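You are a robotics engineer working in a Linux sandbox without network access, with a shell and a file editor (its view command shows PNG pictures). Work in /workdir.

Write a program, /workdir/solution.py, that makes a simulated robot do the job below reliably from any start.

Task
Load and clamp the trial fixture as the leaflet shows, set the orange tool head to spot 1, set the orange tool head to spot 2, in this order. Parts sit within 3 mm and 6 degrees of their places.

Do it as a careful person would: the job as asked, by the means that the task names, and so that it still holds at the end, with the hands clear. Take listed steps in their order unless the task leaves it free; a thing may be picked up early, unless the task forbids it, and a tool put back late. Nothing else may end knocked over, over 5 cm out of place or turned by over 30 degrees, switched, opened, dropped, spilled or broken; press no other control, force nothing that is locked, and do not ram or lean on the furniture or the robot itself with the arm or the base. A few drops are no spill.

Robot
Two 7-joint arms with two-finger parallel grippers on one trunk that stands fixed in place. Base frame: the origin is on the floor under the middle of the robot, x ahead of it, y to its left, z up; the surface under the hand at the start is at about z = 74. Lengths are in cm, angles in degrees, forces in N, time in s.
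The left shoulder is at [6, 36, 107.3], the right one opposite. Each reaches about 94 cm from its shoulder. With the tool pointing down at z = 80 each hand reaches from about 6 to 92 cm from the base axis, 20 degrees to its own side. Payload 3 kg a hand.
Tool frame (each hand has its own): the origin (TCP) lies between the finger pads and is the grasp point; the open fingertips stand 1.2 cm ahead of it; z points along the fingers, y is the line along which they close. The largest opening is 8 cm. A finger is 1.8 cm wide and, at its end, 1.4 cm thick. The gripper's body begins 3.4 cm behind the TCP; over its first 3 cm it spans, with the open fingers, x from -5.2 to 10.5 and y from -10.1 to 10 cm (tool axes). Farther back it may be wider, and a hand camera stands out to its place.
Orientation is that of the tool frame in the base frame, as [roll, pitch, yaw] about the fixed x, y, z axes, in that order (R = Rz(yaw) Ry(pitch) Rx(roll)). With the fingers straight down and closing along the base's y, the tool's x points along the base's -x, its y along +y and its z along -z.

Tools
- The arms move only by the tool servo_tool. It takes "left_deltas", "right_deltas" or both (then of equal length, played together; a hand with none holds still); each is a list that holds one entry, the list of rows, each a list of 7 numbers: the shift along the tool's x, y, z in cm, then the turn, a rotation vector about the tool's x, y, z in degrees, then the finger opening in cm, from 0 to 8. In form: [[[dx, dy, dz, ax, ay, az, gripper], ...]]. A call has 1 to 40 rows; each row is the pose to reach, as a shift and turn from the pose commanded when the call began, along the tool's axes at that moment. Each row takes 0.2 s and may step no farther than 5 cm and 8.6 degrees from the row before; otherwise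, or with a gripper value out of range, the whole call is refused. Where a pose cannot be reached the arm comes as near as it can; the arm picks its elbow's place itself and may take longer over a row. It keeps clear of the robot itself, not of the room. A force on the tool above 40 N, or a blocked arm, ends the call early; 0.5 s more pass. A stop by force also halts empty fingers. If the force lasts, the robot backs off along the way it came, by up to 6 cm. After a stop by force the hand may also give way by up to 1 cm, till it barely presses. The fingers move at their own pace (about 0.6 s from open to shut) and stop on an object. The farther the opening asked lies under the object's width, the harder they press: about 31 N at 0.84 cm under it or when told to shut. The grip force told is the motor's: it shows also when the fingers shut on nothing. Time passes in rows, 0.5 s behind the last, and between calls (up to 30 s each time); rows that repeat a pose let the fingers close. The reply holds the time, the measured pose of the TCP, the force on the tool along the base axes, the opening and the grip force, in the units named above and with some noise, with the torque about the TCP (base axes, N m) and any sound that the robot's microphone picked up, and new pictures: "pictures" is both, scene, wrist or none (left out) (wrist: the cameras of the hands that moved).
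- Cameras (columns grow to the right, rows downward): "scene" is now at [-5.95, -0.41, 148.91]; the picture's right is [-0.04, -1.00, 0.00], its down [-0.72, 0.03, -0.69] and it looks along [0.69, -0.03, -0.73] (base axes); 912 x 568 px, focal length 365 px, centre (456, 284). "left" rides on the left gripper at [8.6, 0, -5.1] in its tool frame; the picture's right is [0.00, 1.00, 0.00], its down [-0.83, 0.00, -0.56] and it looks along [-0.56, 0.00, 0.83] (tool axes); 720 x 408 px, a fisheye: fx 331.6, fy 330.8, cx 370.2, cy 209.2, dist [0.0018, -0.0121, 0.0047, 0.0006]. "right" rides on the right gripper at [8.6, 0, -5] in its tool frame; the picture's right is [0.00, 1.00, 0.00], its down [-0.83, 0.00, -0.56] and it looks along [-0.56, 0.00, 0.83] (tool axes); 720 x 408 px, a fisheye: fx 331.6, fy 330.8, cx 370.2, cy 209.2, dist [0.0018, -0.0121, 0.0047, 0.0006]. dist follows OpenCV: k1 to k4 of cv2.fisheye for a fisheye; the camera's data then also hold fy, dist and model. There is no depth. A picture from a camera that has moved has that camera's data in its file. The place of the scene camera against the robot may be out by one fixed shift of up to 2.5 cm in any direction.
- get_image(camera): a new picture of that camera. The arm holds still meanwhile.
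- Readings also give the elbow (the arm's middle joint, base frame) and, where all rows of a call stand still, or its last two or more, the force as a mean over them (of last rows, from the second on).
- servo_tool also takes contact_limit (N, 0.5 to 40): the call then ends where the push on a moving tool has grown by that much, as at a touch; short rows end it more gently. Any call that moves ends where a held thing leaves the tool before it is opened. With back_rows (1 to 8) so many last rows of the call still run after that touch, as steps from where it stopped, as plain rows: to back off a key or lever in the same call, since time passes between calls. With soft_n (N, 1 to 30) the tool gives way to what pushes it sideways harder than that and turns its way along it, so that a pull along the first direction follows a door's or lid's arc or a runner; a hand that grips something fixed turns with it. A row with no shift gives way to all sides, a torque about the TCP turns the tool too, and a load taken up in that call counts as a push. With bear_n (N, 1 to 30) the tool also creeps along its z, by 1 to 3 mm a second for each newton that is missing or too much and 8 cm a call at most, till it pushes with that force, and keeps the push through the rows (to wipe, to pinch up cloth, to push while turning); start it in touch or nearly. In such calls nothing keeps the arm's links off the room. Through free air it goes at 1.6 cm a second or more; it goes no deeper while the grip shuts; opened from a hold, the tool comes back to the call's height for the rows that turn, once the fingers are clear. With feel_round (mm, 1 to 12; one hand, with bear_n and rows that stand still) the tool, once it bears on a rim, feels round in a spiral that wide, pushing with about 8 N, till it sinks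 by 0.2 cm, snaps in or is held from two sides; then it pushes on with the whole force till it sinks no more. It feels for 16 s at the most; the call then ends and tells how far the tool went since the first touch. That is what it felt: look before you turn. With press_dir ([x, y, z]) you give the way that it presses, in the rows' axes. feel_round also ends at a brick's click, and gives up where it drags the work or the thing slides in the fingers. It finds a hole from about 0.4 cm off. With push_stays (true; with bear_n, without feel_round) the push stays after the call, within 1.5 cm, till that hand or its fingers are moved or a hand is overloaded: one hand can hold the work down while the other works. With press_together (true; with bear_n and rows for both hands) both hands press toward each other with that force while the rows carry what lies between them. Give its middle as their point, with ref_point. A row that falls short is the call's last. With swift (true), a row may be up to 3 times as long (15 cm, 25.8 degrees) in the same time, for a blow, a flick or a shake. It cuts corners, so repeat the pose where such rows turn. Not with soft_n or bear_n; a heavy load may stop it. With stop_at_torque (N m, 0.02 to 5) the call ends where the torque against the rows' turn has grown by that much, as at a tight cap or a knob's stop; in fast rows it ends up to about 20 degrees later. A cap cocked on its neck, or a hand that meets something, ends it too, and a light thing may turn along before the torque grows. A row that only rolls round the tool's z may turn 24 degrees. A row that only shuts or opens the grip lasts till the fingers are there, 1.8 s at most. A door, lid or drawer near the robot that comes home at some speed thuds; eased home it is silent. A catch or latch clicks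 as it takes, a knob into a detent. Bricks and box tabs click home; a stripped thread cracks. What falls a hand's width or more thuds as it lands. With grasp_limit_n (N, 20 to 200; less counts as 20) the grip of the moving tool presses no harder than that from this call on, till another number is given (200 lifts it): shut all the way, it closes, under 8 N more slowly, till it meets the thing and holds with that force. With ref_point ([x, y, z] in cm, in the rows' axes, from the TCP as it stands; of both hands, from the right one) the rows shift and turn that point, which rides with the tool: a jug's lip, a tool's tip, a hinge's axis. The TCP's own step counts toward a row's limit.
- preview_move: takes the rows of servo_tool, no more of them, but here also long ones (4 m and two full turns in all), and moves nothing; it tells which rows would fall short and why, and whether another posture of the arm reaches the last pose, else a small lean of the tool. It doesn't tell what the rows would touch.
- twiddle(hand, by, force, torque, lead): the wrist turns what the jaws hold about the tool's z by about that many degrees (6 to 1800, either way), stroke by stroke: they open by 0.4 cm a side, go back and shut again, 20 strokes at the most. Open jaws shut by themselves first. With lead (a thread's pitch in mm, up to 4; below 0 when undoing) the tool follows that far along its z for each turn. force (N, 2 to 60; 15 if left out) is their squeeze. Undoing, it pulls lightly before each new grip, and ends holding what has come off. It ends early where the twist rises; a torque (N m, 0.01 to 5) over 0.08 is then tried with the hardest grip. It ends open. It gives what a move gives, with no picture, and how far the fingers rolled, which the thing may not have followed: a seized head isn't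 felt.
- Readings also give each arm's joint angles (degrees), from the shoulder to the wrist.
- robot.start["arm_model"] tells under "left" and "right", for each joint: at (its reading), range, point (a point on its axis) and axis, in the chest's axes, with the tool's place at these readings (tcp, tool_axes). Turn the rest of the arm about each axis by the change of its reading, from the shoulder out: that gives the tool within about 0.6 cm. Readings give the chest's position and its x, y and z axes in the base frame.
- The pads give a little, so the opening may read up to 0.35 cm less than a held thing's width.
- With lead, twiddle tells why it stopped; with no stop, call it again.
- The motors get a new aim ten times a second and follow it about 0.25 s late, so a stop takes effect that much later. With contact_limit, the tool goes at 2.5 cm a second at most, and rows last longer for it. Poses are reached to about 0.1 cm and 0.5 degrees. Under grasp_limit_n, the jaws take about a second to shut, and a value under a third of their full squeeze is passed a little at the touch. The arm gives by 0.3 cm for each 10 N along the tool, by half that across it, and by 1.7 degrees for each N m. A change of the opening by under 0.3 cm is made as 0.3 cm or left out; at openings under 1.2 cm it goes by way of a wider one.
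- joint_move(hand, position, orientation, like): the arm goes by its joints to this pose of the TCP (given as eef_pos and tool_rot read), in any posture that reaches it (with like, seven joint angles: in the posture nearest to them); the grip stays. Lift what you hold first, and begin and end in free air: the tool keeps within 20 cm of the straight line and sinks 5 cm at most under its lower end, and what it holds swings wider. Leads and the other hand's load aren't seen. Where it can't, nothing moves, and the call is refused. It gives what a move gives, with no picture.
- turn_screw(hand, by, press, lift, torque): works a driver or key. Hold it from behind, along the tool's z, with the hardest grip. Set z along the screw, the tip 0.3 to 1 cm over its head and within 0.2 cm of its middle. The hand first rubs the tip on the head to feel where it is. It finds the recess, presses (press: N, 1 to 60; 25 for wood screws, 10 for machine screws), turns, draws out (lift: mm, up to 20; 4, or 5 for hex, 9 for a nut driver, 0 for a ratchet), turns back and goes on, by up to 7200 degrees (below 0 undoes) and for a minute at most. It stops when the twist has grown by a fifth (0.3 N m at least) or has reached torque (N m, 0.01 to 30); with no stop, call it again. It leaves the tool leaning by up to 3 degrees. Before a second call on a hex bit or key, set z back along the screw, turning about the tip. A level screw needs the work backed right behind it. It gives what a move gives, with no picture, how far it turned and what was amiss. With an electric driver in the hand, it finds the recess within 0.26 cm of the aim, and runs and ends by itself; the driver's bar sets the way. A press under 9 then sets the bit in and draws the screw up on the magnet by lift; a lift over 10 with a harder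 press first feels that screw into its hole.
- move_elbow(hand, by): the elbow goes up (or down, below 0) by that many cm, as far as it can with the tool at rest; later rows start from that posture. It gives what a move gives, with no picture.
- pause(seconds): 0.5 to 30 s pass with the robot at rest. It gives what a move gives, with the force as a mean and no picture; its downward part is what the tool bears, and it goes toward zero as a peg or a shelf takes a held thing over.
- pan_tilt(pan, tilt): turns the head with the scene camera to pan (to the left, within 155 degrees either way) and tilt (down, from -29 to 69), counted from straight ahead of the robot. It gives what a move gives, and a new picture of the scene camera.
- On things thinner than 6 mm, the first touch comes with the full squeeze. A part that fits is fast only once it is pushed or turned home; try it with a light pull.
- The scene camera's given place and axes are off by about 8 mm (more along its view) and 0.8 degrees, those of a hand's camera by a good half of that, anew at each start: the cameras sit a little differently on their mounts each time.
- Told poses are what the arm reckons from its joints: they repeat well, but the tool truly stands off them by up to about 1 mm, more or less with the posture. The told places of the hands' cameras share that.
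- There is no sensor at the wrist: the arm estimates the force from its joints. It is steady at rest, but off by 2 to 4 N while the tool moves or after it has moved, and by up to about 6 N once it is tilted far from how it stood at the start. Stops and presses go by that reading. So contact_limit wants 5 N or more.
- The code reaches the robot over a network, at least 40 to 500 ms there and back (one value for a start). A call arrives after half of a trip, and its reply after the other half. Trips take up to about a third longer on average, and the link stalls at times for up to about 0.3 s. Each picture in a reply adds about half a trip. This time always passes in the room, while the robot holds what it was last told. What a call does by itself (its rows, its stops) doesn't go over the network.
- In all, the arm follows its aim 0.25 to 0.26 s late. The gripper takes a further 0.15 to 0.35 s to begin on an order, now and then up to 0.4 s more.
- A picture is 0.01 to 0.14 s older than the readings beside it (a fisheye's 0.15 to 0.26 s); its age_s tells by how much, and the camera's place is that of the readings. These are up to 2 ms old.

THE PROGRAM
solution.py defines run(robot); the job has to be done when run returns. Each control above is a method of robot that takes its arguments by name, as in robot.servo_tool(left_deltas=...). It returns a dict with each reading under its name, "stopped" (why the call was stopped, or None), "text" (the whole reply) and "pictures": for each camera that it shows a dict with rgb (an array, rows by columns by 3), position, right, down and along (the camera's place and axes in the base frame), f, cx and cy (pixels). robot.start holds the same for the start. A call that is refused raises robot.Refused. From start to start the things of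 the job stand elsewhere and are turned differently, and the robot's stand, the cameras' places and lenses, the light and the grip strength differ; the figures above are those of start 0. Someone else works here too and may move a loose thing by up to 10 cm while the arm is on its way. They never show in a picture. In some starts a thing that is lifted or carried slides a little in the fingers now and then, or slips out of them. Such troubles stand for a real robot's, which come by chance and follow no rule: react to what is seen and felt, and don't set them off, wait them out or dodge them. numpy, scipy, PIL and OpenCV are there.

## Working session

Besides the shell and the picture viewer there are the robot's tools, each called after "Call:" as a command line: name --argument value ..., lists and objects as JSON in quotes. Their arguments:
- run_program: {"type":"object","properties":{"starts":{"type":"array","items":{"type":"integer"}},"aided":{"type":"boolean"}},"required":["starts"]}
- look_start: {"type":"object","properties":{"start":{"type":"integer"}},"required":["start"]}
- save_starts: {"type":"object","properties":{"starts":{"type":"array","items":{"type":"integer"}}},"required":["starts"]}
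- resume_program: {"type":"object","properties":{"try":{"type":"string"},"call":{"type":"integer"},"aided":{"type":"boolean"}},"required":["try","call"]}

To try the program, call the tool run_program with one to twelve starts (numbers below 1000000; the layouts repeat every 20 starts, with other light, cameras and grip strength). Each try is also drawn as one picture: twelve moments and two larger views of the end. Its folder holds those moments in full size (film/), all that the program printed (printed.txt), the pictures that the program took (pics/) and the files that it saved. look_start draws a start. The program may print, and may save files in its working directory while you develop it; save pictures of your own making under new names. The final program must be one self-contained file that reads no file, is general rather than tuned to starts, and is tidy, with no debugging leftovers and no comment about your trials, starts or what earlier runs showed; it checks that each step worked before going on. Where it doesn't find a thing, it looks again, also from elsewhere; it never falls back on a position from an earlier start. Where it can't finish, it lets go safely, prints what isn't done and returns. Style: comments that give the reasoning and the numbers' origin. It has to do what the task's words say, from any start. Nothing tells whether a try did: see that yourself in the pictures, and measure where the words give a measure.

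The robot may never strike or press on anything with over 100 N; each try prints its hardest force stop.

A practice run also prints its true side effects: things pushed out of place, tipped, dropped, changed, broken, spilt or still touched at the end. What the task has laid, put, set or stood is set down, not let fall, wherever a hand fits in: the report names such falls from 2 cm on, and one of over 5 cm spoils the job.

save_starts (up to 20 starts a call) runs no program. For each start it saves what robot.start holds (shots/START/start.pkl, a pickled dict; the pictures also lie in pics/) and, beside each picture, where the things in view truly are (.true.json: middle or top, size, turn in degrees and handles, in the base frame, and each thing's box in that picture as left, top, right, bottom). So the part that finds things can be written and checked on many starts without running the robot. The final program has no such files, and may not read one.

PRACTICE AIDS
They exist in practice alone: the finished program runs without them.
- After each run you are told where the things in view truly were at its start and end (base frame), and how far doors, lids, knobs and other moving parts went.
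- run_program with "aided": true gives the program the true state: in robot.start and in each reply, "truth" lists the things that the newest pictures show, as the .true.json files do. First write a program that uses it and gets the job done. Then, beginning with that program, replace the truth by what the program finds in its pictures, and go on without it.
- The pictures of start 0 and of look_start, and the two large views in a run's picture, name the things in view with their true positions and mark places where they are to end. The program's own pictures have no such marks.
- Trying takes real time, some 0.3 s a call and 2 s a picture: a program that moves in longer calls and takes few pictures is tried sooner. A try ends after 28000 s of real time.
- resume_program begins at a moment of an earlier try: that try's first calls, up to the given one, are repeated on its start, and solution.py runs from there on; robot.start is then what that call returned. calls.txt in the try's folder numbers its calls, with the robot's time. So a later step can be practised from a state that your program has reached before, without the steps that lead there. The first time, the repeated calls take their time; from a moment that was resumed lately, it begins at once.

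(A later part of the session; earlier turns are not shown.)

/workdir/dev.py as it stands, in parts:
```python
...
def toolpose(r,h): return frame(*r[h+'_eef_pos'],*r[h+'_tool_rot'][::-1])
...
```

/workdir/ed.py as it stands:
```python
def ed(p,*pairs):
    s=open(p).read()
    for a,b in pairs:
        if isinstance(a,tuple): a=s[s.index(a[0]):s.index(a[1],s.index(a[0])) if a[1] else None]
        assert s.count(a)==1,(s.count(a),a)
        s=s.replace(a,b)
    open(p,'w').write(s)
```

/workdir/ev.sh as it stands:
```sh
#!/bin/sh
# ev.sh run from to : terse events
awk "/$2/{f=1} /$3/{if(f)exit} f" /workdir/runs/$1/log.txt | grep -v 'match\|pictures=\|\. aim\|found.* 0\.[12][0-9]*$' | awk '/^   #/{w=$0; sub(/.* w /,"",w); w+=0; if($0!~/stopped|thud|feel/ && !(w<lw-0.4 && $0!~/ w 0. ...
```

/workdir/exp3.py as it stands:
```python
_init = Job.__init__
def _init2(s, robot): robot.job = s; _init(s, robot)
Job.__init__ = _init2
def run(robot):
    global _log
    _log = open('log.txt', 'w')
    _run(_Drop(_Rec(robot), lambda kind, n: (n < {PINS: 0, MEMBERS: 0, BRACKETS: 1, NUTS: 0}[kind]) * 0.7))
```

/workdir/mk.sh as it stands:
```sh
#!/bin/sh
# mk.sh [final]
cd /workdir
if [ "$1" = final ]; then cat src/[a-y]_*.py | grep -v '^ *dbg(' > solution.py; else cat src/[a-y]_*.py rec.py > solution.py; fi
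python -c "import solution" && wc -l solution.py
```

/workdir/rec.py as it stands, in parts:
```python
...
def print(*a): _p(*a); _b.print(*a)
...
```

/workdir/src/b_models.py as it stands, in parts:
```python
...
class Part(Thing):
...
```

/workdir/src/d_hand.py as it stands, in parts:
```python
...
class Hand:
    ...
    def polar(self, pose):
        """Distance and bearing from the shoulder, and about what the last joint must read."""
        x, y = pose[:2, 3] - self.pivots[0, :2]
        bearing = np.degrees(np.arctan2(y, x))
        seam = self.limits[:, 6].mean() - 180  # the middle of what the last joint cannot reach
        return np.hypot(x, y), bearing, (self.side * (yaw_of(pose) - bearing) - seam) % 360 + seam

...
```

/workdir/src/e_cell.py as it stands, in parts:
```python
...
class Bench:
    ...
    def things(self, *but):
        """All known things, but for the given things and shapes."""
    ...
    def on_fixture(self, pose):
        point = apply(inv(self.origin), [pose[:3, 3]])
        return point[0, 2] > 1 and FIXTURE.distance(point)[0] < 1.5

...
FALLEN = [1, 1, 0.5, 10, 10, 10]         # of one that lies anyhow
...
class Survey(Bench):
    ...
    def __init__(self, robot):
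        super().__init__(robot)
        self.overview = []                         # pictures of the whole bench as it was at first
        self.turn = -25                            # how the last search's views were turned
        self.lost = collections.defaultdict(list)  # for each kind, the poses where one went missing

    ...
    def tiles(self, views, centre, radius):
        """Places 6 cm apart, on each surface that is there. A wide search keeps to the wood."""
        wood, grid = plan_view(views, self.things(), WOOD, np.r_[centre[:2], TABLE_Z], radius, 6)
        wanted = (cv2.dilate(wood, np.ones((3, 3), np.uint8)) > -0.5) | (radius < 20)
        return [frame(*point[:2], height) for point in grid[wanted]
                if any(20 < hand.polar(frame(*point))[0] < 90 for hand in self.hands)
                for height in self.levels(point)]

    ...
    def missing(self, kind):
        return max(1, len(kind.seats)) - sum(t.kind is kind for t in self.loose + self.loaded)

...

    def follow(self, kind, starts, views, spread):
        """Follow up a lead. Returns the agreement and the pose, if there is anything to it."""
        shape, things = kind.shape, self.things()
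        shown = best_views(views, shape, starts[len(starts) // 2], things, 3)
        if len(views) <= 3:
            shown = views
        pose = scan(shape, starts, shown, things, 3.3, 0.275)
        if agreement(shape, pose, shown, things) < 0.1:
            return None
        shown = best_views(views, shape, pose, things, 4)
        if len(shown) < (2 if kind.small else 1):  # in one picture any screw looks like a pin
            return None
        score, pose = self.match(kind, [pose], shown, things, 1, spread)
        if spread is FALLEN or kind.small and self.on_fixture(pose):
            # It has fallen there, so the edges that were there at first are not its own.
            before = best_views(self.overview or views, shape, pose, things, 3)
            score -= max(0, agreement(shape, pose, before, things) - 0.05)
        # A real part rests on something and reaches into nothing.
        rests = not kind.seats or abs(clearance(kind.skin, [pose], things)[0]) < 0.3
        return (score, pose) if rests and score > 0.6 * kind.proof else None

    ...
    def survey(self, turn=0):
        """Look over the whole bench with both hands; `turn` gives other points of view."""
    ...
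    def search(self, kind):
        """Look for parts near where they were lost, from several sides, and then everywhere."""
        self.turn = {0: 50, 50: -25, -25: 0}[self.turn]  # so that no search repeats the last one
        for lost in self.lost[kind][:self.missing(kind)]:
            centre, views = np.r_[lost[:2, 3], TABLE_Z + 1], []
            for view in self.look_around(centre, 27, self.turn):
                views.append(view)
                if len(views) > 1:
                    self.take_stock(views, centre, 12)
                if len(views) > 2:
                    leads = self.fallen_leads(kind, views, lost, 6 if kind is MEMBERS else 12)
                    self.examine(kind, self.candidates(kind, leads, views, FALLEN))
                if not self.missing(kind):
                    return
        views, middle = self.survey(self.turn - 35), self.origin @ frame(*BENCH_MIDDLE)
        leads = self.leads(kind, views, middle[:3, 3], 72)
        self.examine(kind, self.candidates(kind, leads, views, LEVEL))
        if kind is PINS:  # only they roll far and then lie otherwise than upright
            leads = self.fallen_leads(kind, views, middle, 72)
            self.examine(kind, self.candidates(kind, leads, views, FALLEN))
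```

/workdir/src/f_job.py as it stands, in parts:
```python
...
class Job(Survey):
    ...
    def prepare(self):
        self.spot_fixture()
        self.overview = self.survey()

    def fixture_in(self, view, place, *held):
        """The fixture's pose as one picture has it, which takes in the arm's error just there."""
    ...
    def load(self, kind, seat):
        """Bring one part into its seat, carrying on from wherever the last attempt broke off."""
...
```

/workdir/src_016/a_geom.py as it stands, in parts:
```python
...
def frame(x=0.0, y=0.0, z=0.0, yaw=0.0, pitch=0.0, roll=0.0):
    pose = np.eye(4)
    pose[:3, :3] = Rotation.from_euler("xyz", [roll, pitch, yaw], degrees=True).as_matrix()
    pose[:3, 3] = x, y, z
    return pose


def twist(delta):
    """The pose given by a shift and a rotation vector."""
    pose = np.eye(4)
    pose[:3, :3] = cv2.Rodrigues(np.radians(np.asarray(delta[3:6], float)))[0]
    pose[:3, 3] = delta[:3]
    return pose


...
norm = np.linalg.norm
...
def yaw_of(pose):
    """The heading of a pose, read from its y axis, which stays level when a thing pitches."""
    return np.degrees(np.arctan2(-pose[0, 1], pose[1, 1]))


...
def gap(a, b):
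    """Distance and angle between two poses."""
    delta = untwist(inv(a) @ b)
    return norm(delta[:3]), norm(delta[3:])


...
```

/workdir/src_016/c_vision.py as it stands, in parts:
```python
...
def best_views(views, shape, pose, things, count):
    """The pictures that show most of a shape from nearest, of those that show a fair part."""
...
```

```bash
cd /workdir && ./ev.sh 021_start173 'DROP' 'choose weld' | grep -v '\. hold\|\. left\|\. seat' | head -60; echo; ./ev.sh 021_start160 'DROP' 'Not done' | grep -v '\. hold\|\. left\|\. seat' | head -30; echo;  grep -B2 'no longer' runs/021_*/log.txt | cut -c1-150 | sed 's/runs.021_start//; s/log.txt//'
```

```text
 . DROP bracket 19
load bracket 1: TEST DROP
 . found bracket [51.19 42.74 76.01] 179.07 0.0 0.38
 . found bracket [50.75 38.27 76.01] -179.52 0.0 0.34
 . found bracket [50.75 38.58 76.01] -179.59 0.0 0.35
 . found bracket [70.23 35.21 79.54] -0.02 0.0 0.52
load bracket 1: no bracket is found where a hand can take it
 . found bracket [85.16 23.97 76.02] 89.05 0.0 0.36
 . found bracket [49.85 50.54 76.01] -135.54 0.0 0.57
 . choose bracket 3.6 left [ 2.08 -2. 3.6 ] [47. 50.55 77.6 ] yaw 134.46 tilt 35.0 1.63
load bracket 1: the bracket is no longer where it was
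 . found bracket [33.07 44.93 76.02] 179.69 0.0 0.33
 . found bracket [50.55 42.68 76.01] 179.93 0.0 0.53
 . choose bracket 5.13 left [ 2.08 -2. 3.6 ] [48.52 44.68 77.6 ] yaw 89.93 tilt 35.0 1.63
load bracket 1: the bracket is no longer where it was
 . found bracket [33.05 40.89 76.02] 179.86 0.0 0.33
 . found bracket [29. 24.57 76.01] 146.2 0.0 0.31
 . found bracket [50.61 41.27 76.02] -179.88 0.0 0.53
 . choose bracket 3.53 left [2.08 2. 3.6 ] [48.58 39.26 77.6 ] yaw -89.88 tilt 35.0 1.63
load bracket 1: the bracket is no longer where it was
 . found bracket [50.33 39.86 76. ] -179.78 0.0 0.3
 . found bracket [50.33 39.58 76. ] -179.86 0.0 0.32
 . found bracket [54.89 37.57 77.65] -72.89 0.0 0.4
 . found bracket [56.36 27.61 77.64] 175.85 0.0 0.34
 . found bracket [50.31 39.81 76.01] -179.71 0.0 0.33
 . found bracket [66.81 35.91 77.64] -175.44 0.0 0.32
 . found bracket [50.3 35.52 76.01] 179.08 0.0 0.3
 . found bracket [50.33 42.7 76. ] 179.88 0.0 0.37
 . found bracket [50.33 38.66 76. ] 179.74 0.0 0.34
 . found bracket [54.88 37.57 77.65] -72.97 0.0 0.4
 . found bracket [66.89 35.35 77.64] 179.94 0.0 0.31
 . found bracket [50.25 29.42 76.02] 178.12 0.0 0.3
 . found bracket [54.78 37.7 77.79] -72.45 4.16 0.42
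 . found bracket [67.33 35.23 80.15] -179.47 11.3 0.36
 . found bracket [54.78 37.68 77.74] 107.11 90.5 0.72
 . found bracket [50.63 38.22 76.02] 172.76 0.0 0.35
 . found bracket [54.78 37.66 77.66] 107.27 90.46 0.66
 . choose bracket 6.25 left [ 2.08 -2. 3.52] [42.16 20.06 77.46] yaw -92.54 tilt 18.0 3.66
 # 142 575.8 l [42.14,20.13,77.46] [179.8,-18.3,87.2] w 0.23 f [-2.0,-1.0,0.8] 
 . choose bracket 203.09 left [-1.5 -0. 0.12] [55.32 35.86 79.22] yaw 17.0 tilt -15.0 0.85
 # 156 607.1 l [55.46,35.9,79.24] [-180.0,15.0,-162.9] w 0.23 f [0.3,-0.8,-1.4] 
 . aside 202.51 [49.41 58.88 77.76] 17.1 90.0 41
 . found bracket [32.99 53.16 76.01] 179.88 0.0 0.34
 . found bracket [48.79 60.46 76.02] -72.38 0.0 0.31
 . found bracket [30.49 36.3 76.01] 152.72 0.0 0.31
 . found bracket [48.76 60.52 76. ] -72.15 0.0 0.31
 . found bracket [50.57 42.7 76.01] 178.66 0.0 0.54
 . choose bracket 4.51 left [ 2.08 -2. 4.16] [48.59 44.75 78.16] yaw 88.66 tilt 50.0 1.63
load bracket 2: the bracket is no longer where it was
 . found bracket [48.71 60.78 76.01] -73.11 0.0 0.46
 . found bracket [33.07 40.88 76.02] -179.87 0.0 0.33
 . found bracket [33.01 35.4 76.02] -179.47 0.0 0.3
 . found bracket [50.63 41.27 76.02] 179.75 0.0 0.54
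 . choose bracket 4.67 left [2.08 2. 4.2 ] [48.59 39.28 78.2 ] yaw -90.25 tilt 35.0 1.63
load bracket 2: the bracket is no longer where it was
 . found bracket [48.73 60.82 76.01] -72.88 0.0 0.39
 . found bracket [50.3 39.21 76.01] 179.87 0.0 0.34
 . found bracket [53.41 44.26 76.01] 89.97 0.0 0.31
 . found bracket [50.26 27.83 76.02] 179.31 0.0 0.34
 . found bracket [50.29 39.12 76.01] 179.12 0.0 0.35

 . DROP bracket 20
load bracket 1: TEST DROP
 . found bracket [58.13 34.36 76.01] 90.76 0.0 0.37
 . found bracket [70.08 34.3 76.01] 88.92 0.0 0.51
 . choose bracket 3.39 left [2.08 2. 3.6 ] [46.67 26.41 77.56] yaw -53.52 tilt 35.0 1.63
 # 104 307.9 l [46.64,26.42,77.52] [179.8,-35.4,126.4] w 0.24 f [0.8,-1.0,1.6] 
load bracket 2: no bracket is found where a hand can take it
 . found bracket [82.67 23.57 76.01] -0.97 0.0 0.61
load bracket 2: no bracket is found where a hand can take it
 . found bracket [89.54 25.97 76.01] -90.79 0.0 0.33
 . found bracket [95.88 24.24 76.01] -0.83 0.0 0.3
 . found bracket [74.93 17.47 76.01] 2.15 0.0 0.49
load bracket 2: no bracket is found where a hand can take it
 . found bracket [98.12 25.92 76.02] 88.8 0.0 0.48
load bracket 2: no bracket is found where a hand can take it
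load bracket 2: the left arm fell short of its goal
 . found bracket [95.95 24.22 76.01] -1.3 0.0 0.31
 . found bracket [95.95 24.22 76.01] -1.26 0.0 0.33
 . found bracket [84.22 24.39 76.01] 177.7 0.0 0.45
 . found bracket [89.91 25.96 76.01] -90.58 0.0 0.33
 . found bracket [95.95 24.22 76.01] -1.26 0.0 0.33
 . found bracket [84.31 24.43 76.02] 178.82 0.0 0.44
 . found bracket [89.92 25.96 76.01] -90.59 0.0 0.33
 . found bracket [87.01 26. 76.01] -90.77 0.0 0.45
 . found bracket [87.08 26.03 77.03] -92.0 11.99 0.42
 . found bracket [83.99 15.93 77.53] 57.14 30.09 0.3
 . found bracket [94.67 26.1 77.14] -88.11 12.21 0.3
 . found bracket [90.36 26.23 76.55] -90.91 88.35 0.46
 . found bracket [85.03 13.11 78.32] 168.42 45.96 0.35
 . found bracket [90.57 26. 76.01] -90.67 0.0 0.39

162/-   # 75 231.5 r [43.54, 6.54, 80.68] [-179.9, 0.0, -105.0] w 2.6 f [0.3, 0.4, -1.7] j [20, 32, 27, 122, -27, 32, -8] picture
162/-  . match locating pin [43.52  6.53 74.01 -0.    0.    0.  ] 0.26 1 0.4
162/:load locating pin 2: the locating pin is no longer where it was
--
165/-   # 129 458.9 l [45.82, 51.57, 86.32] [179.9, 18.1, 179.7] w 1.62 f [-0.9, 2.6, 1.0] j [14, 5, -27, 155, 63, 7, -74] pictur
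165/-  . match seat bracket [48.54 49.53 74.    0.   -0.   89.7 ] 0.42 1 1.2
165/:load seat bracket 2: the seat bracket is no longer where it was
--
173/-   # 106 348.6 l [47.01, 50.61, 85.72] [179.7, -34.9, -45.4] w 1.59 f [1.4, -0.8, -1.0] j [-24, 7, -2, 149, 72, 35, 44] pict
173/-  . match seat bracket [  50.67   51.82   74.      0.      0.   -137.55] 0.02 1 1.2
173/:load seat bracket 1: the seat bracket is no longer where it was
--
173/-   # 113 395.4 l [48.53, 44.64, 85.65] [-179.9, -35.3, -90.3] w 1.61 f [0.8, -0.1, -1.0] j [-26, 12, 5, 139, 42, 51, 35] pic
173/-  . match seat bracket [ 50.31  41.43  74.    -0.     0.   179.58] 0.37 1 1.2
173/:load seat bracket 1: the seat bracket is no longer where it was
--
173/-   # 122 439.4 l [48.91, 39.58, 80.7] [179.8, -35.2, 90.2] w 1.63 f [-2.6, 0.1, 0.6] j [-14, 18, 17, 142, -66, 45, -29] pict
173/-  . match seat bracket [ 51.07  41.42  74.     0.    -0.   179.87] 0.48 1 0.4
173/:load seat bracket 1: the seat bracket is no longer where it was
--
173/-   # 168 686.6 l [48.48, 44.73, 86.21] [179.6, -50.2, -91.2] w 1.7 f [1.3, -0.8, -3.2] j [-14, 18, -13, 133, 50, 70, 26] pic
173/-  . match seat bracket [ 50.32  41.65  74.     0.     0.   178.76] 0.39 1 1.2
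173/:load seat bracket 2: the seat bracket is no longer where it was
--
173/-   # 175 719.7 l [48.55, 39.26, 86.33] [-179.9, -34.7, 89.8] w 1.66 f [-1.9, -1.1, 0.4] j [1, 7, 4, 146, -54, 45, -40] pictu
173/-  . match seat bracket [ 50.55  40.38  74.    -0.     0.   179.94] 0.44 1 1.2
173/:load seat bracket 2: the seat bracket is no longer where it was
--
177/-   # 102 341.5 l [63.92, 22.58, 89.59] [180.0, -0.1, 89.9] w 1.61 f [-0.6, 0.1, 1.0] j [-2, 22, 15, 117, -9, 42, -71] pictur
177/-  . match seat bracket [62.45 22.26 77.63  0.    0.    0.92] 0.38 1 1.2
177/:load seat bracket 1: the seat bracket is no longer where it was
```

```bash
cd /workdir && grep -B3 'fell short' runs/02*/log.txt | cut -c1-190 | sed 's/runs.//; s/log.txt//'; grep -B3 -A4 DROP runs/021_start160/log.txt | cut -c1-150; python - <<'E'
import pickle,numpy as np
from dev import *
for run in ('020_start149','021_start160'):
    f=open(f'runs/{run}/rec.pkl','rb'); R=[]
    try:
        while 1: R.append(pickle.load(f))
    except EOFError: pass
    for i,(n,kw,r) in enumerate(R):
        if n=='servo_tool' and not r['stopped'] and len(kw)==1:
            h=list(kw)[0][:-7]; T=toolpose(R[i-1][2],h)@twist(kw[h+'_deltas'][0][-1]); g=gap(T,toolpose(r,h))
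            if g[0]>1 or g[1]>4: print(run,i,T[:3,3].round(1),yaw_of(T).round(),np.round(g,1),len(kw[h+'_deltas'][0]),[l for l in r['text'].split('\n') if 'short' in l or 'reach' in l])
E
```

```text
020_start149/-  . match weld nut [92.1  25.13 74.    0.    0.   17.3 ] 0.1 4 1
020_start149/-  . found weld nut [ 5.24 27.79 74.48] 46.63 0.0 0.33
020_start149/-   # 623 2361.7 r [16.01, 16.57, 85.61] [179.7, -19.1, -117.0] w 7.96 f [0.0, 0.7, 0.4] j [38, 33, 42, 115, -19, 60, 28]  
020_start149/:load weld nut 1: the right arm fell short of its goal
--
021_start160/-   # 126 413.1 l [79.49, 27.33, 104.67] [179.9, -19.9, -116.3] w 8.01 f [0.5, -0.6, -1.1] j [-2, 47, 8, 51, 12, 90, 66]  
021_start160/-   # 127 413.9 l [79.48, 27.32, 104.64] [179.9, -19.9, -116.3] w 8.01 f [0.5, -0.7, -1.4] j [-2, 47, 8, 51, 12, 90, 66] pictures=wrist  
021_start160/-   # 128 416.3 l [79.18, 27.82, 103.65] [-179.7, -16.2, -147.5] w 8.01 f [2.5, -1.4, -1.6] j [0, 59, 10, 30, 2, 104, 39]  
021_start160/:load seat bracket 2: the left arm fell short of its goal
   # 90 251.0 l [67.88, 48.51, 78.68] [-179.8, -34.6, -76.4] w 0.22 f [0.7, -1.3, -2.8] j [-28, 43, 11, 103, 39, 46, 54]  
   # 91 257.2 l [65.87, 28.57, 99.6] [-179.5, -34.6, 178.7] w 2.22 f [0.6, 1.2, 0.6] j [-10, 40, 23, 72, -8, 104, 12]  thud
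   # 92 258.8 l [65.9, 28.55, 99.61] [-179.5, -34.6, 178.8] w 0.0 f [0.6, 0.5, 0.2] j [-10, 40, 23, 72, -8, 104, 12]  
  . DROP seat bracket 20
load seat bracket 1: TEST DROP
   # 93 261.8 l [63.11, 26.58, 97.45] [179.8, -20.3, -169.4] w 8.01 f [1.7, -1.8, -0.7] j [-14, 24, 24, 100, -3, 77, 22]  
   # 94 262.6 l [63.12, 26.58, 97.46] [179.8, -20.3, -169.5] w 8.01 f [1.7, -1.8, -0.7] j [-14, 24, 24, 100, -3, 77, 22] pictures=wrist  
   # 95 266.8 l [63.27, 30.31, 97.16] [179.8, -10.0, 100.8] w 8.01 f [1.0, -1.1, -0.1] j [-21, 15, 31, 116, -21, 56, -58]  
   # 96 267.5 l [63.28, 30.31, 97.17] [179.8, -10.0, 100.9] w 8.01 f [1.0, -1.2, -0.2] j [-21, 15, 31, 116, -21, 56, -58] pictures=wrist  
020_start149 623 [ 6.1 30.5 82.5] 71.0 [17.4  7.8] 23 ['right hand out of reach, approached as far as the arm can: row 18 (row 18: the arm would meet the other arm; short by 2.4 cm and 1.0 degrees)']
021_start160 128 [ 79.2  28.6 101.9] -26.0 [ 1.9 59.1] 17 ['left hand out of reach, approached as far as the arm can: row 8 (row 8: the arm is stretched; short by 0.3 cm and 7.0 degrees)']
```

```bash
cd /workdir && cat > te.py <<'E'
from ed import ed
ed('src/e_cell.py',
('''                if any(20 < hand.polar(frame(*point))[0] < 90 for hand in self.hands)
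''','''                if 20 < min(hand.polar(frame(*point))[0] for hand in self.hands) < 90
'''),
('''        self.turn = -25   ''','''        self.at_first = []                         # the things that those pictures showed
        self.turn = -25   '''),
('''    def follow(self, kind, starts, views, spread):''','''    def is_new(self, kind, pose):
        """Whether the first pictures showed all parts of this kind, and all of them elsewhere."""
        apart = [norm((part.pose - pose)[:3, 3]) > max(kind.size) / 2
                 for part in self.at_first if part.kind is kind]
        return sum(apart) == len(kind.seats) > 0

    def follow(self, kind, starts, views, spread):'''),
(('        if spread is FALLEN or kind.small and','            before = best_views'),
'''        # Where a part has only just come to lie, the edges that were there at first are not its own.
        if (spread is FALLEN or (kind.small and self.on_fixture(pose))
                or (close_up and self.is_new(kind, pose))):
'''),
('''        shape, things = kind.shape, self.things()
        shown = best_views(views, shape, starts[len(starts) // 2], things, 3)
        if len(views) <= 3:
            shown = views
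''','''        shape, things, close_up = kind.shape, self.things(), len(views) <= 3
        shown = views if close_up else best_views(views, shape, starts[len(starts) // 2], things, 3)
'''),
('''        for lost in self.lost[kind][:self.missing(kind)]:
            centre, views''','''        places = []
        for pose in self.lost[kind][:4] + [self.origin] if self.lost[kind] else ():
            if all(norm((pose - place)[:2, 3]) > 7 for place in places):
                places.append(pose)
        for lost in places:
            centre, views'''),
('"""Look for parts near where they were lost, from several sides, and then everywhere."""',
 '"""Look for parts from several sides: where they were lost, on the fixture, everywhere."""'))
ed('src/f_job.py',
('''        self.overview = self.survey()
''','''        self.overview = self.survey()
        self.at_first = [Part(part.kind, part.pose) for part in self.loose]
'''))
E
python te.py; ./mk.sh; cat t37.py | head -50; cat dev.py | head -50
```

```text
1812 solution.py
from t30 import *
# options for the top candidate near the truth (cached)
for i in map(int,sys.argv[1:]):
    c,job,V=case(i); kind=KN[c['kind']]; job.missing=lambda k:1; f=f'/tmp/case{i}.npy'
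    known=[p.middle for p in job.loose+job.loaded if p.kind is kind]
    t=min([x for x in c['truth'] if kind.name in x['name'] and all(norm(x['centre']-m)>1 for m in known)],key=lambda x:norm((x['centre']-np.array(c['centre']))[:2]))
    if not os.path.exists(f):
        lost=frame(*t['centre'],c['yaw'])
        cs=list(itertools.islice(job.candidates(kind,[sum(job.fallen_leads(kind,V,lost,0),[])],V,FALLEN),1))+list(itertools.islice(job.candidates(kind,job.leads(kind,V,lost[:3,3],0),V,LEVEL),1))
        np.save(f,max(cs,key=lambda c:c[0])[1].pose)
    p=Part(kind,np.load(f)); t1=time.time(); O=sorted(job.options(p,{}),key=lambda o:o[0])
    print(i,kind.name[-3:],apply(inv(job.origin),p.middle).round(1),f"err {norm(p.middle-t['centre']):.1f} lean {lean_of(p.pose):.0f}/{t['tilt']} yaw {yaw_of(p.pose):.0f}",len(O),
          O and f"{O[0][0]:.0f} {'' if O[0][4].way is UP else 'AX'} w{O[0][3].width} t{np.degrees(np.arcsin(O[0][4].pose[2,0])):.0f} r{np.degrees(np.arcsin(O[0][4].pose[2,1])):.0f}",f'{time.time()-t1:.0f}s',flush=True)
import glob,json,pickle,sys,time,os
from PIL import Image
for _f in sorted(glob.glob('/workdir/src/[a-y]_*.py')): exec(compile(open(_f).read(),_f,'exec'))
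np.set_printoptions(precision=2,suppress=True,linewidth=170)
def loadpic(f):
    c=json.load(open(f.replace('.png','.json'))); c={k:(np.array(v) if isinstance(v,list) else v) for k,v in c.items()}
    c['rgb']=np.array(Image.open(f).convert('RGB')); return c
def fingers_at(tool,w,m=0): return [Thing(FINGER,tool@frame(yaw=a)@frame(y=w/2-m)) for a in (0,180)]
def overlay(view,things,sc=2,gain=1.3,occl=None):
    im=cv2.resize(np.clip(view.image*gain,0,255).astype(np.uint8),None,fx=sc,fy=sc,interpolation=cv2.INTER_CUBIC)
    cols=[(0,255,0),(0,255,255),(255,255,0),(255,0,255),(80,160,255)]
    for i,t in enumerate(things):
        e=view.outline(t.shape,t.pose,[o for o in (things if occl is None else occl) if o is not t])
        for u in view.project(apply(t.pose,e[:,:3])):
            x,y=int(round((u[0]+.5)*sc-1)),int(round((u[1]+.5)*sc-1)); im[y:y+2,x:x+2]=cols[i%5]
    return im
def crop(view,things,P,r,sc=4,gain=1.5,occl=None):
    u=view.project(np.array(P,float)); im=overlay(view,things,sc,gain,occl)
    return cv2.getRectSubPix(im,(2*r*sc,2*r*sc),(float(np.clip(int(u[0]*sc),0,im.shape[1]-1))+.5,float(np.clip(int(u[1]*sc),0,im.shape[0]-1))+.5))[::-1,::-1]
def sheet(ims,cols,out='pics/a.png'):
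    h=max(i.shape[0] for i in ims);w=max(i.shape[1] for i in ims)
    W=np.zeros((h*((len(ims)+cols-1)//cols),w*cols,3),np.uint8)
    for k,i in enumerate(ims): W[k//cols*h:k//cols*h+i.shape[0],k%cols*w:k%cols*w+i.shape[1]]=i
    Image.fromarray(W).save(out)
def rig(F,a=(85,85),y=25.5):
    return [Thing(FIXTURE,F),Thing(TOOL_HEAD,F@frame(y=y))]+[Thing(LEVER,F@frame(CLAMP_PIVOT[0],s,CLAMP_PIVOT[1],pitch=-b)) for s,b in zip(SPOTS,a)]
def truth_things(T):
    """true poses in my models' frames"""
    out={'pin':[],'bracket':[],'nut':[],'cross':[],'board':[]}
    for t in T:
        n=t['name'];c=t['centre']
        if 'left toggle' in n: out['F']=frame(t['pivot'][0]+5.9,t['pivot'][1]-6.5,74)
        elif 'foot_top_z' not in t: continue
        elif 'pin' in n: out['pin'].append(frame(c[0],c[1],t['foot_top_z'][0]))
        elif 'bracket' in n: out['bracket'].append(frame(c[0],c[1],t['foot_top_z'][0],yaw=t['yaw']+90)@frame(-.05))
        elif 'nut' in n: out['nut'].append(frame(c[0],c[1],t['foot_top_z'][0],yaw=t['yaw']+90))
        elif 'cross' in n: out['cross'].append(frame(c[0],c[1],t['foot_top_z'][0],yaw=t['yaw']+90))
        elif 'board' in n: out['board'].append(frame(c[0],c[1],74,yaw=t['yaw']+90))
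        elif 'leaflet' in n: out['leaflet']=t
    return out
def truth(s):
    T={}
    for c in ['scene','left','right']:
        for t in json.load(open(f'/workdir/shots/{s%20}/pics/000_{c}.true.json'))['things']: T[(t['name'],tuple(t['centre']))]=t
    return truth_things(T.values())
SH={'pin':PIN,'bracket':BRACKET,'nut':NUT,'cross':CROSS_MEMBER,'board':BOARD}
def loose(t): return [Thing(SH[k],p) for k in SH for p in t[k]]
def records(run):
    f=open(f'/workdir/runs/{run}/rec.pkl','rb'); out=[]
    while True:
```

```bash
cd /workdir && sed -i 's/score -= max(0, agreement(shape, pose, before, things) - 0.05)/score -= max(0, agreement(shape, pose, before, things, kind is MEMBERS) - 0.05)/' src/e_cell.py && sed -i 's/# Where a part has only just come to lie, the edges that were there at first are not its own./# Where a part has newly come to lie, the edges that were there at first are not its own./' src/e_cell.py && ./mk.sh && cat drop.py exp3.py >> solution.py && python -c "import solution"
```

```text
1812 solution.py
```

Call:
run_program --starts '[160,173]'

```text
start 160: the program ran to its end; ended at 645 s after 235 calls; force stops 0; side effects: none; picture: runs/022_start160/film.png
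truly, at the start (base frame, cm): locating pin middle [55.5, -11.3, 76.1], turned 45.0 degrees; seat bracket middle [70.3, 47.2, 76.0], turned 104.0 degrees; locating pin middle [44.0, -9.3, 76.1], turned -70.0 degrees; seat bracket middle [47.1, 29.3, 76.0], turned 127.0 degrees; short cross member middle [59.1, -18.7, 74.8], turned 3.0 degrees; black weld nut middle [56.2, -31.3, 77.1], turned -75.0 degrees; black weld nut middle [57.7, -37.1, 77.1], turned -58.0 degrees; black weld nut middle [61.9, -29.7, 77.1], turned -41.0 degrees; black weld nut middle [63.5, -35.5, 77.1], turned -24.0 degrees; orange tool head middle [69.5, 32.5, 84.5], slid to 0.0 (shut 0.0, open 34.5); left toggle clamp middle [53.5, 13.5, 81.8], turned to 85.0 degrees (shut 0.0, open 85.0); right toggle clamp middle [53.5, 0.5, 81.8], turned to 85.0 degrees (shut 0.0, open 85.0); grey parts board middle [62.7, -32.6, 75.3], turned -75.0 degrees
truly, at the end (base frame, cm): locating pin middle [62.0, -5.8, 77.9], turned 77.0 degrees; seat bracket middle [62.1, 13.5, 80.2], turned -90.0 degrees; locating pin middle [62.0, 19.8, 77.9], turned -115.0 degrees; seat bracket middle [62.1, 0.5, 80.2], turned -90.0 degrees; short cross member middle [62.0, 6.9, 78.8], turned 90.0 degrees; black weld nut middle [62.1, 15.9, 79.0], turned -90.0 degrees; black weld nut middle [62.0, -2.0, 79.0], turned -90.0 degrees; black weld nut middle [62.0, 2.9, 79.0], turned -90.0 degrees; black weld nut middle [62.0, 11.1, 79.0], turned -30.0 degrees; orange tool head middle [69.5, 0.5, 84.5], slid to 31.96 (shut 0.0, open 34.5); grey parts board middle [62.7, -32.6, 75.3], turned -75.0 degrees
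truly, parts that move: orange tool head slides from 0 (shut) to 345 (open) mm: 0 at the start, 0 to 319.6 on the way, 319.6 at the end; left toggle clamp turns from 0 (shut) to 85 (open) degrees: 85 at the start, -0 to 85 on the way, 0 at the end; right toggle clamp turns from 0 (shut) to 85 (open) degrees: 85 at the start, -0 to 85 on the way, -0 at the end
load cross member 1: the cross member is no longer where it was
load seat bracket 1: TEST DROP
The job is done.

start 173: the program ran to its end; ended at 641 s after 234 calls; force stops 0; side effects: none; picture: runs/022_start173/film.png
truly, at the start (base frame, cm): locating pin middle [75.6, -16.2, 76.1], turned -58.0 degrees; seat bracket middle [60.1, 58.3, 76.0], turned 46.0 degrees; locating pin middle [45.4, -6.7, 76.1], turned -160.0 degrees; seat bracket middle [41.8, 23.0, 76.0], turned -129.0 degrees; short cross member middle [64.2, -4.4, 74.8], turned -168.0 degrees; black weld nut middle [50.2, -17.3, 77.1], turned -85.0 degrees; black weld nut middle [50.8, -23.3, 77.1], turned -68.0 degrees; black weld nut middle [56.2, -16.8, 77.1], turned -51.0 degrees; black weld nut middle [56.7, -22.7, 77.1], turned -34.0 degrees; orange tool head middle [64.5, 42.5, 84.5], slid to 0.0 (shut 0.0, open 34.5); left toggle clamp middle [48.5, 23.5, 81.8], turned to 85.0 degrees (shut 0.0, open 85.0); right toggle clamp middle [48.5, 10.5, 81.8], turned to 85.0 degrees (shut 0.0, open 85.0); grey parts board middle [56.5, -19.8, 75.3], turned -85.0 degrees
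truly, at the end (base frame, cm): locating pin middle [57.0, 4.2, 77.9], turned -13.0 degrees; seat bracket middle [57.1, 23.6, 80.2], turned -90.0 degrees; locating pin middle [57.0, 29.8, 77.9], turned 9.0 degrees; seat bracket middle [57.1, 10.5, 80.2], turned -90.0 degrees; short cross member middle [57.0, 16.9, 78.8], turned -90.0 degrees; black weld nut middle [56.9, 25.9, 79.0], turned -30.0 degrees; black weld nut middle [57.0, 8.0, 79.0], turned -90.0 degrees; black weld nut middle [57.0, 21.1, 79.0], turned 30.0 degrees; black weld nut middle [57.0, 12.9, 79.0], turned -30.0 degrees; orange tool head middle [64.5, 10.5, 84.5], slid to 32.01 (shut 0.0, open 34.5); left toggle clamp middle [52.1, 23.5, 83.3], turned to 0.0 degrees (shut 0.0, open 85.0)
truly, parts that move: orange tool head slides from 0 (shut) to 345 (open) mm: 0 at the start, 0 to 320.1 on the way, 320.1 at the end; left toggle clamp turns from 0 (shut) to 85 (open) degrees: 85 at the start, -0 to 85 on the way, 0 at the end; right toggle clamp turns from 0 (shut) to 85 (open) degrees: 85 at the start, 0 to 85 on the way, -0 at the end
load seat bracket 1: TEST DROP
The job is done.
```

```bash
cd /workdir && for r in 160 173; do ./ev.sh 022_start$r 'DROP' 'choose weld' | grep -v '\. hold\|\. left\|\. seat\|^ #' | head -14; echo; done; sed -i 's/lambda kind, n: .*/lambda kind, n: (n < {PINS: 0, MEMBERS: 1, BRACKETS: 0, NUTS: 2}[kind]) * (1 if kind is MEMBERS else 0.7)))/' exp3.py; ./mk.sh && cat drop.py exp3.py >> solution.py && python -c "import solution"
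```

```text
 . DROP bracket 20
load bracket 1: TEST DROP
 . found bracket [65.54 29.66 77.57] -166.7 0.0 0.6
 . choose bracket 107.38 left [2.08 2. 3.3 ] [63.87 27.21 78.81] yaw -77.0 tilt 17.23 2.33
 . choose bracket 3.71 left [2.08 2. 3.6 ] [46.67 26.37 77.55] yaw -53.35 tilt 35.0 1.63

 . DROP bracket 19
load bracket 1: TEST DROP
 . found bracket [56.98 44.66 77.66] 2.28 0.0 0.79
 . choose bracket 105.39 left [2.08 2. 4.16] [58.93 46.74 79.81] yaw 80.28 tilt 50.0 2.23
 . aside 3.4 [42.4 56.58 78.2 ] 30.0 0.2 2
 . choose bracket 3.26 left [2.08 2. 3.6 ] [42.38 56.56 77.6 ] yaw 30.0 tilt 35.0 1.63
 . choose bracket 5.99 left [ 2.08 -2. 3.52] [42.19 20.14 77.49] yaw -116.69 tilt 18.0 2.23

1812 solution.py
```

Call:
run_program --starts '[164,166,170,175,179]'

```text
start 164: the program ran to its end; ended at 839 s after 182 calls; force stops 0; side effects: none; picture: runs/023_start164/film.png
truly, at the start (base frame, cm): locating pin middle [45.6, 7.8, 76.1], turned -134.0 degrees; seat bracket middle [47.0, 36.5, 76.0], turned -102.0 degrees; locating pin middle [55.8, -34.9, 76.1], turned 174.0 degrees; seat bracket middle [47.6, 22.3, 76.0], turned -104.0 degrees; short cross member middle [57.2, -12.1, 74.8], turned -173.0 degrees; black weld nut middle [56.8, -25.1, 77.1], turned -103.0 degrees; black weld nut middle [55.4, -30.9, 77.1], turned -86.0 degrees; black weld nut middle [62.6, -26.4, 77.1], turned -69.0 degrees; black weld nut middle [61.2, -32.3, 77.1], turned -52.0 degrees; orange tool head middle [69.5, 37.5, 84.5], slid to 0.0 (shut 0.0, open 34.5); left toggle clamp middle [53.5, 18.5, 81.8], turned to 85.0 degrees (shut 0.0, open 85.0); right toggle clamp middle [53.5, 5.5, 81.8], turned to 85.0 degrees (shut 0.0, open 85.0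); grey parts board middle [61.9, -29.4, 75.3], turned -103.0 degrees; leaflet middle [92.3, 4.7, 87.3], turned -108.0 degrees
truly, at the end (base frame, cm): 
truly, parts that move: orange tool head slides from 0 (shut) to 345 (open) mm: 0 at the start, 0 to 0 on the way, 0 at the end; left toggle clamp turns from 0 (shut) to 85 (open) degrees: 85 at the start, 85 to 85 on the way, 85 at the end; right toggle clamp turns from 0 (shut) to 85 (open) degrees: 85 at the start, 85 to 85 on the way, 85 at the end
load cross member 1: TEST DROP
load cross member 1: no cross member is found where a hand can take it
load cross member 1: the cross member did not come between the fingers as it should
load cross member 1: the cross member did not come between the fingers as it should
load cross member 1: no cross member is found where a hand can take it
load cross member 1: the cross member did not come between the fingers as it should
Not done: load cross member 1, load seat bracket 1, load seat bracket 2, load weld nut 1, load weld nut 2, load weld nut 3, load weld nut 4, shut clamp 1, shut clamp 2, set the tool head to spot 1, set the tool head to spot 2

start 166: the program ran to its end; ended at 928 s after 327 calls; force stops 0; side effects: none; picture: runs/023_start166/film.png
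truly, at the start (base frame, cm): locating pin middle [58.2, 5.2, 76.1], turned 151.0 degrees; seat bracket middle [52.7, 46.6, 76.0], turned -11.0 degrees; locating pin middle [51.1, 0.2, 76.1], turned 179.0 degrees; seat bracket middle [53.3, 26.8, 76.0], turned 14.0 degrees; short cross member middle [68.0, -5.7, 74.8], turned 0.0 degrees; black weld nut middle [71.5, -21.7, 77.1], turned -78.0 degrees; black weld nut middle [72.7, -27.6, 77.1], turned -61.0 degrees; black weld nut middle [77.4, -20.5, 77.1], turned -44.0 degrees; black weld nut middle [78.6, -26.3, 77.1], turned -27.0 degrees; orange tool head middle [74.5, 42.5, 84.5], slid to 0.0 (shut 0.0, open 34.5); left toggle clamp middle [58.5, 23.5, 81.8], turned to 85.0 degrees (shut 0.0, open 85.0); right toggle clamp middle [58.5, 10.5, 81.8], turned to 85.0 degrees (shut 0.0, open 85.0); grey parts board middle [78.0, -23.4, 75.3], turned -78.0 degrees
truly, at the end (base frame, cm): locating pin middle [67.0, 4.2, 77.9], turned 150.0 degrees; seat bracket middle [67.0, 23.6, 80.2], turned -90.0 degrees; locating pin middle [67.0, 29.8, 77.9], turned -31.0 degrees; seat bracket middle [67.0, 10.5, 80.2], turned -90.0 degrees; short cross member middle [67.0, 17.0, 78.8], turned -90.0 degrees; black weld nut middle [67.0, 12.9, 79.0], turned -90.0 degrees; black weld nut middle [67.1, 8.1, 79.0], turned -150.0 degrees; black weld nut middle [67.1, 21.1, 79.0], turned -30.0 degrees; black weld nut middle [67.1, 25.9, 79.0], turned 90.0 degrees; orange tool head middle [74.5, 10.5, 84.5], slid to 32.03 (shut 0.0, open 34.5)
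truly, parts that move: orange tool head slides from 0 (shut) to 345 (open) mm: 0 at the start, 0 to 320.6 on the way, 320.3 at the end; left toggle clamp turns from 0 (shut) to 85 (open) degrees: 85 at the start, 0 to 85 on the way, 0 at the end; right toggle clamp turns from 0 (shut) to 85 (open) degrees: 85 at the start, 0.2 to 85 on the way, 0.2 at the end
load cross member 1: TEST DROP
load weld nut 1: TEST DROP
load weld nut 1: TEST DROP
The job is done.

start 170: the program ran to its end; ended at 1061 s after 331 calls; force stops 0; side effects: none; picture: runs/023_start170/film.png
truly, at the start (base frame, cm): locating pin middle [46.3, -13.1, 76.1], turned 65.0 degrees; seat bracket middle [46.9, 26.3, 76.0], turned -149.0 degrees; locating pin middle [76.7, -31.5, 76.1], turned 78.0 degrees; seat bracket middle [46.1, 15.1, 76.0], turned 33.0 degrees; short cross member middle [65.6, -16.1, 74.8], turned 14.0 degrees; black weld nut middle [54.5, -32.2, 77.1], turned -80.0 degrees; black weld nut middle [55.6, -38.2, 77.1], turned -63.0 degrees; black weld nut middle [60.4, -31.2, 77.1], turned -46.0 degrees; black weld nut middle [61.5, -37.1, 77.1], turned -29.0 degrees; orange tool head middle [69.5, 32.5, 84.5], slid to 0.0 (shut 0.0, open 34.5); left toggle clamp middle [53.5, 13.5, 81.8], turned to 85.0 degrees (shut 0.0, open 85.0); right toggle clamp middle [53.5, 0.5, 81.8], turned to 85.0 degrees (shut 0.0, open 85.0); grey parts board middle [61.0, -34.2, 75.3], turned -80.0 degrees
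truly, at the end (base frame, cm): locating pin middle [62.0, 19.8, 77.9], turned 21.0 degrees; seat bracket middle [62.0, 0.5, 80.2], turned -90.0 degrees; locating pin middle [62.0, -5.8, 77.9], turned 138.0 degrees; seat bracket middle [62.1, 13.5, 80.2], turned -90.0 degrees; short cross member middle [61.9, 7.0, 78.8], turned 90.0 degrees; black weld nut middle [62.0, -1.9, 79.0], turned 90.0 degrees; black weld nut middle [62.0, 15.9, 79.0], turned -90.0 degrees; black weld nut middle [62.0, 2.9, 79.0], turned -90.0 degrees; black weld nut middle [62.1, 11.1, 79.0], turned -90.0 degrees; orange tool head middle [69.5, 0.5, 84.5], slid to 32.03 (shut 0.0, open 34.5); grey parts board middle [61.0, -34.2, 75.3], turned -80.0 degrees
truly, parts that move: orange tool head slides from 0 (shut) to 345 (open) mm: 0 at the start, 0 to 320.3 on the way, 320.3 at the end; left toggle clamp turns from 0 (shut) to 85 (open) degrees: 85 at the start, -0 to 85 on the way, -0 at the end; right toggle clamp turns from 0 (shut) to 85 (open) degrees: 85 at the start, -0 to 85 on the way, -0 at the end
load cross member 1: TEST DROP
load weld nut 1: TEST DROP
load weld nut 1: TEST DROP
The job is done.

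start 175: the program ran to its end; ended at 834 s after 177 calls; force stops 0; side effects: none; picture: runs/023_start175/film.png
truly, at the start (base frame, cm): locating pin middle [46.1, -35.8, 76.1], turned 80.0 degrees; seat bracket middle [43.5, 50.6, 76.0], turned -105.0 degrees; locating pin middle [30.4, -27.0, 76.1], turned -41.0 degrees; seat bracket middle [33.6, 38.9, 76.0], turned -37.0 degrees; short cross member middle [44.8, -11.2, 74.8], turned 179.0 degrees; black weld nut middle [40.4, -21.8, 77.1], turned -90.0 degrees; black weld nut middle [40.4, -27.8, 77.1], turned -73.0 degrees; black weld nut middle [46.4, -21.9, 77.1], turned -56.0 degrees; black weld nut middle [46.4, -27.9, 77.1], turned -39.0 degrees; orange tool head middle [54.5, 37.5, 84.5], slid to 0.0 (shut 0.0, open 34.5); leaflet middle [81.6, 13.6, 87.3], turned -93.0 degrees; left toggle clamp middle [38.5, 18.5, 81.8], turned to 85.0 degrees (shut 0.0, open 85.0); right toggle clamp middle [38.5, 5.5, 81.8], turned to 85.0 degrees (shut 0.0, open 85.0); grey parts board middle [46.4, -24.9, 75.3], turned -90.0 degrees
truly, at the end (base frame, cm): locating pin middle [47.0, 24.8, 77.9], turned 145.0 degrees; seat bracket middle [43.5, 50.6, 76.0], turned -105.0 degrees; locating pin middle [47.0, -0.8, 77.9], turned -38.0 degrees; seat bracket middle [33.6, 38.9, 76.0], turned -37.0 degrees; short cross member middle [54.0, 11.3, 77.4], turned -97.0 degrees; black weld nut middle [40.4, -21.8, 77.1], turned -90.0 degrees; black weld nut middle [40.4, -27.8, 77.1], turned -73.0 degrees; black weld nut middle [46.4, -21.9, 77.1], turned -56.0 degrees; black weld nut middle [46.4, -27.9, 77.1], turned -39.0 degrees; orange tool head middle [54.5, 37.5, 84.5], slid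 to 0.0 (shut 0.0, open 34.5); grey parts board middle [46.4, -24.9, 75.3], turned -90.0 degrees; left toggle clamp middle [38.5, 18.5, 81.8], turned to 85.0 degrees (shut 0.0, open 85.0)
truly, parts that move: orange tool head slides from 0 (shut) to 345 (open) mm: 0 at the start, 0 to 0 on the way, 0 at the end; left toggle clamp turns from 0 (shut) to 85 (open) degrees: 85 at the start, 85 to 85 on the way, 85 at the end; right toggle clamp turns from 0 (shut) to 85 (open) degrees: 85 at the start, 85 to 85 on the way, 85 at the end
load cross member 1: TEST DROP
load cross member 1: no cross member is found where a hand can take it
load cross member 1: the cross member is no longer where it was
load cross member 1: the cross member is no longer where it was
load cross member 1: the cross member is no longer where it was
load cross member 1: the cross member is no longer where it was
Not done: load cross member 1, load seat bracket 1, load seat bracket 2, load weld nut 1, load weld nut 2, load weld nut 3, load weld nut 4, shut clamp 1, shut clamp 2, set the tool head to spot 1, set the tool head to spot 2

start 179: the program ran to its end; ended at 1080 s after 307 calls; force stops 0; side effects: none; picture: runs/023_start179/film.png
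truly, at the start (base frame, cm): locating pin middle [51.9, -3.1, 76.1], turned -93.0 degrees; seat bracket middle [56.6, 53.2, 76.0], turned 161.0 degrees; locating pin middle [38.0, -7.9, 76.1], turned -121.0 degrees; seat bracket middle [37.3, 14.5, 76.0], turned -127.0 degrees; short cross member middle [51.7, -32.8, 74.8], turned 11.0 degrees; black weld nut middle [52.3, -7.2, 77.1], turned -108.0 degrees; black weld nut middle [50.4, -12.9, 77.1], turned -91.0 degrees; black weld nut middle [58.0, -9.1, 77.1], turned -74.0 degrees; black weld nut middle [56.1, -14.8, 77.1], turned -57.0 degrees; orange tool head middle [59.5, 42.5, 84.5], slid to 0.0 (shut 0.0, open 34.5); left toggle clamp middle [43.5, 23.5, 81.8], turned to 85.0 degrees (shut 0.0, open 85.0); right toggle clamp middle [43.5, 10.5, 81.8], turned to 85.0 degrees (shut 0.0, open 85.0); grey parts board middle [57.1, -12.0, 75.3], turned -108.0 degrees
truly, at the end (base frame, cm): locating pin middle [52.0, 4.2, 77.9], turned -63.0 degrees; seat bracket middle [56.6, 53.2, 76.0], turned 161.0 degrees; locating pin middle [52.0, 29.8, 77.9], turned -167.0 degrees; seat bracket middle [37.3, 14.5, 76.0], turned -127.0 degrees; short cross member middle [51.7, -32.8, 74.8], turned 11.0 degrees; black weld nut middle [52.3, -7.2, 77.1], turned -108.0 degrees; black weld nut middle [50.4, -12.9, 77.1], turned -91.0 degrees; black weld nut middle [58.0, -9.1, 77.1], turned -74.0 degrees; black weld nut middle [56.1, -14.8, 77.1], turned -57.0 degrees; orange tool head middle [59.5, 42.5, 84.5], slid to 0.0 (shut 0.0, open 34.5); left toggle clamp middle [43.5, 23.5, 81.8], turned to 85.0 degrees (shut 0.0, open 85.0)
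truly, parts that move: orange tool head slides from 0 (shut) to 345 (open) mm: 0 at the start, 0 to 0 on the way, 0 at the end; left toggle clamp turns from 0 (shut) to 85 (open) degrees: 85 at the start, 85 to 85 on the way, 85 at the end; right toggle clamp turns from 0 (shut) to 85 (open) degrees: 85 at the start, 85 to 85 on the way, 85 at the end
load cross member 1: no cross member is found where a hand can take it
load cross member 1: no cross member is found where a hand can take it
load cross member 1: no cross member is found where a hand can take it
load cross member 1: no cross member is found where a hand can take it
load cross member 1: no cross member is found where a hand can take it
load cross member 1: no cross member is found where a hand can take it
Not done: load cross member 1, load seat bracket 1, load seat bracket 2, load weld nut 1, load weld nut 2, load weld nut 3, load weld nut 4, shut clamp 1, shut clamp 2, set the tool head to spot 1, set the tool head to spot 2
```

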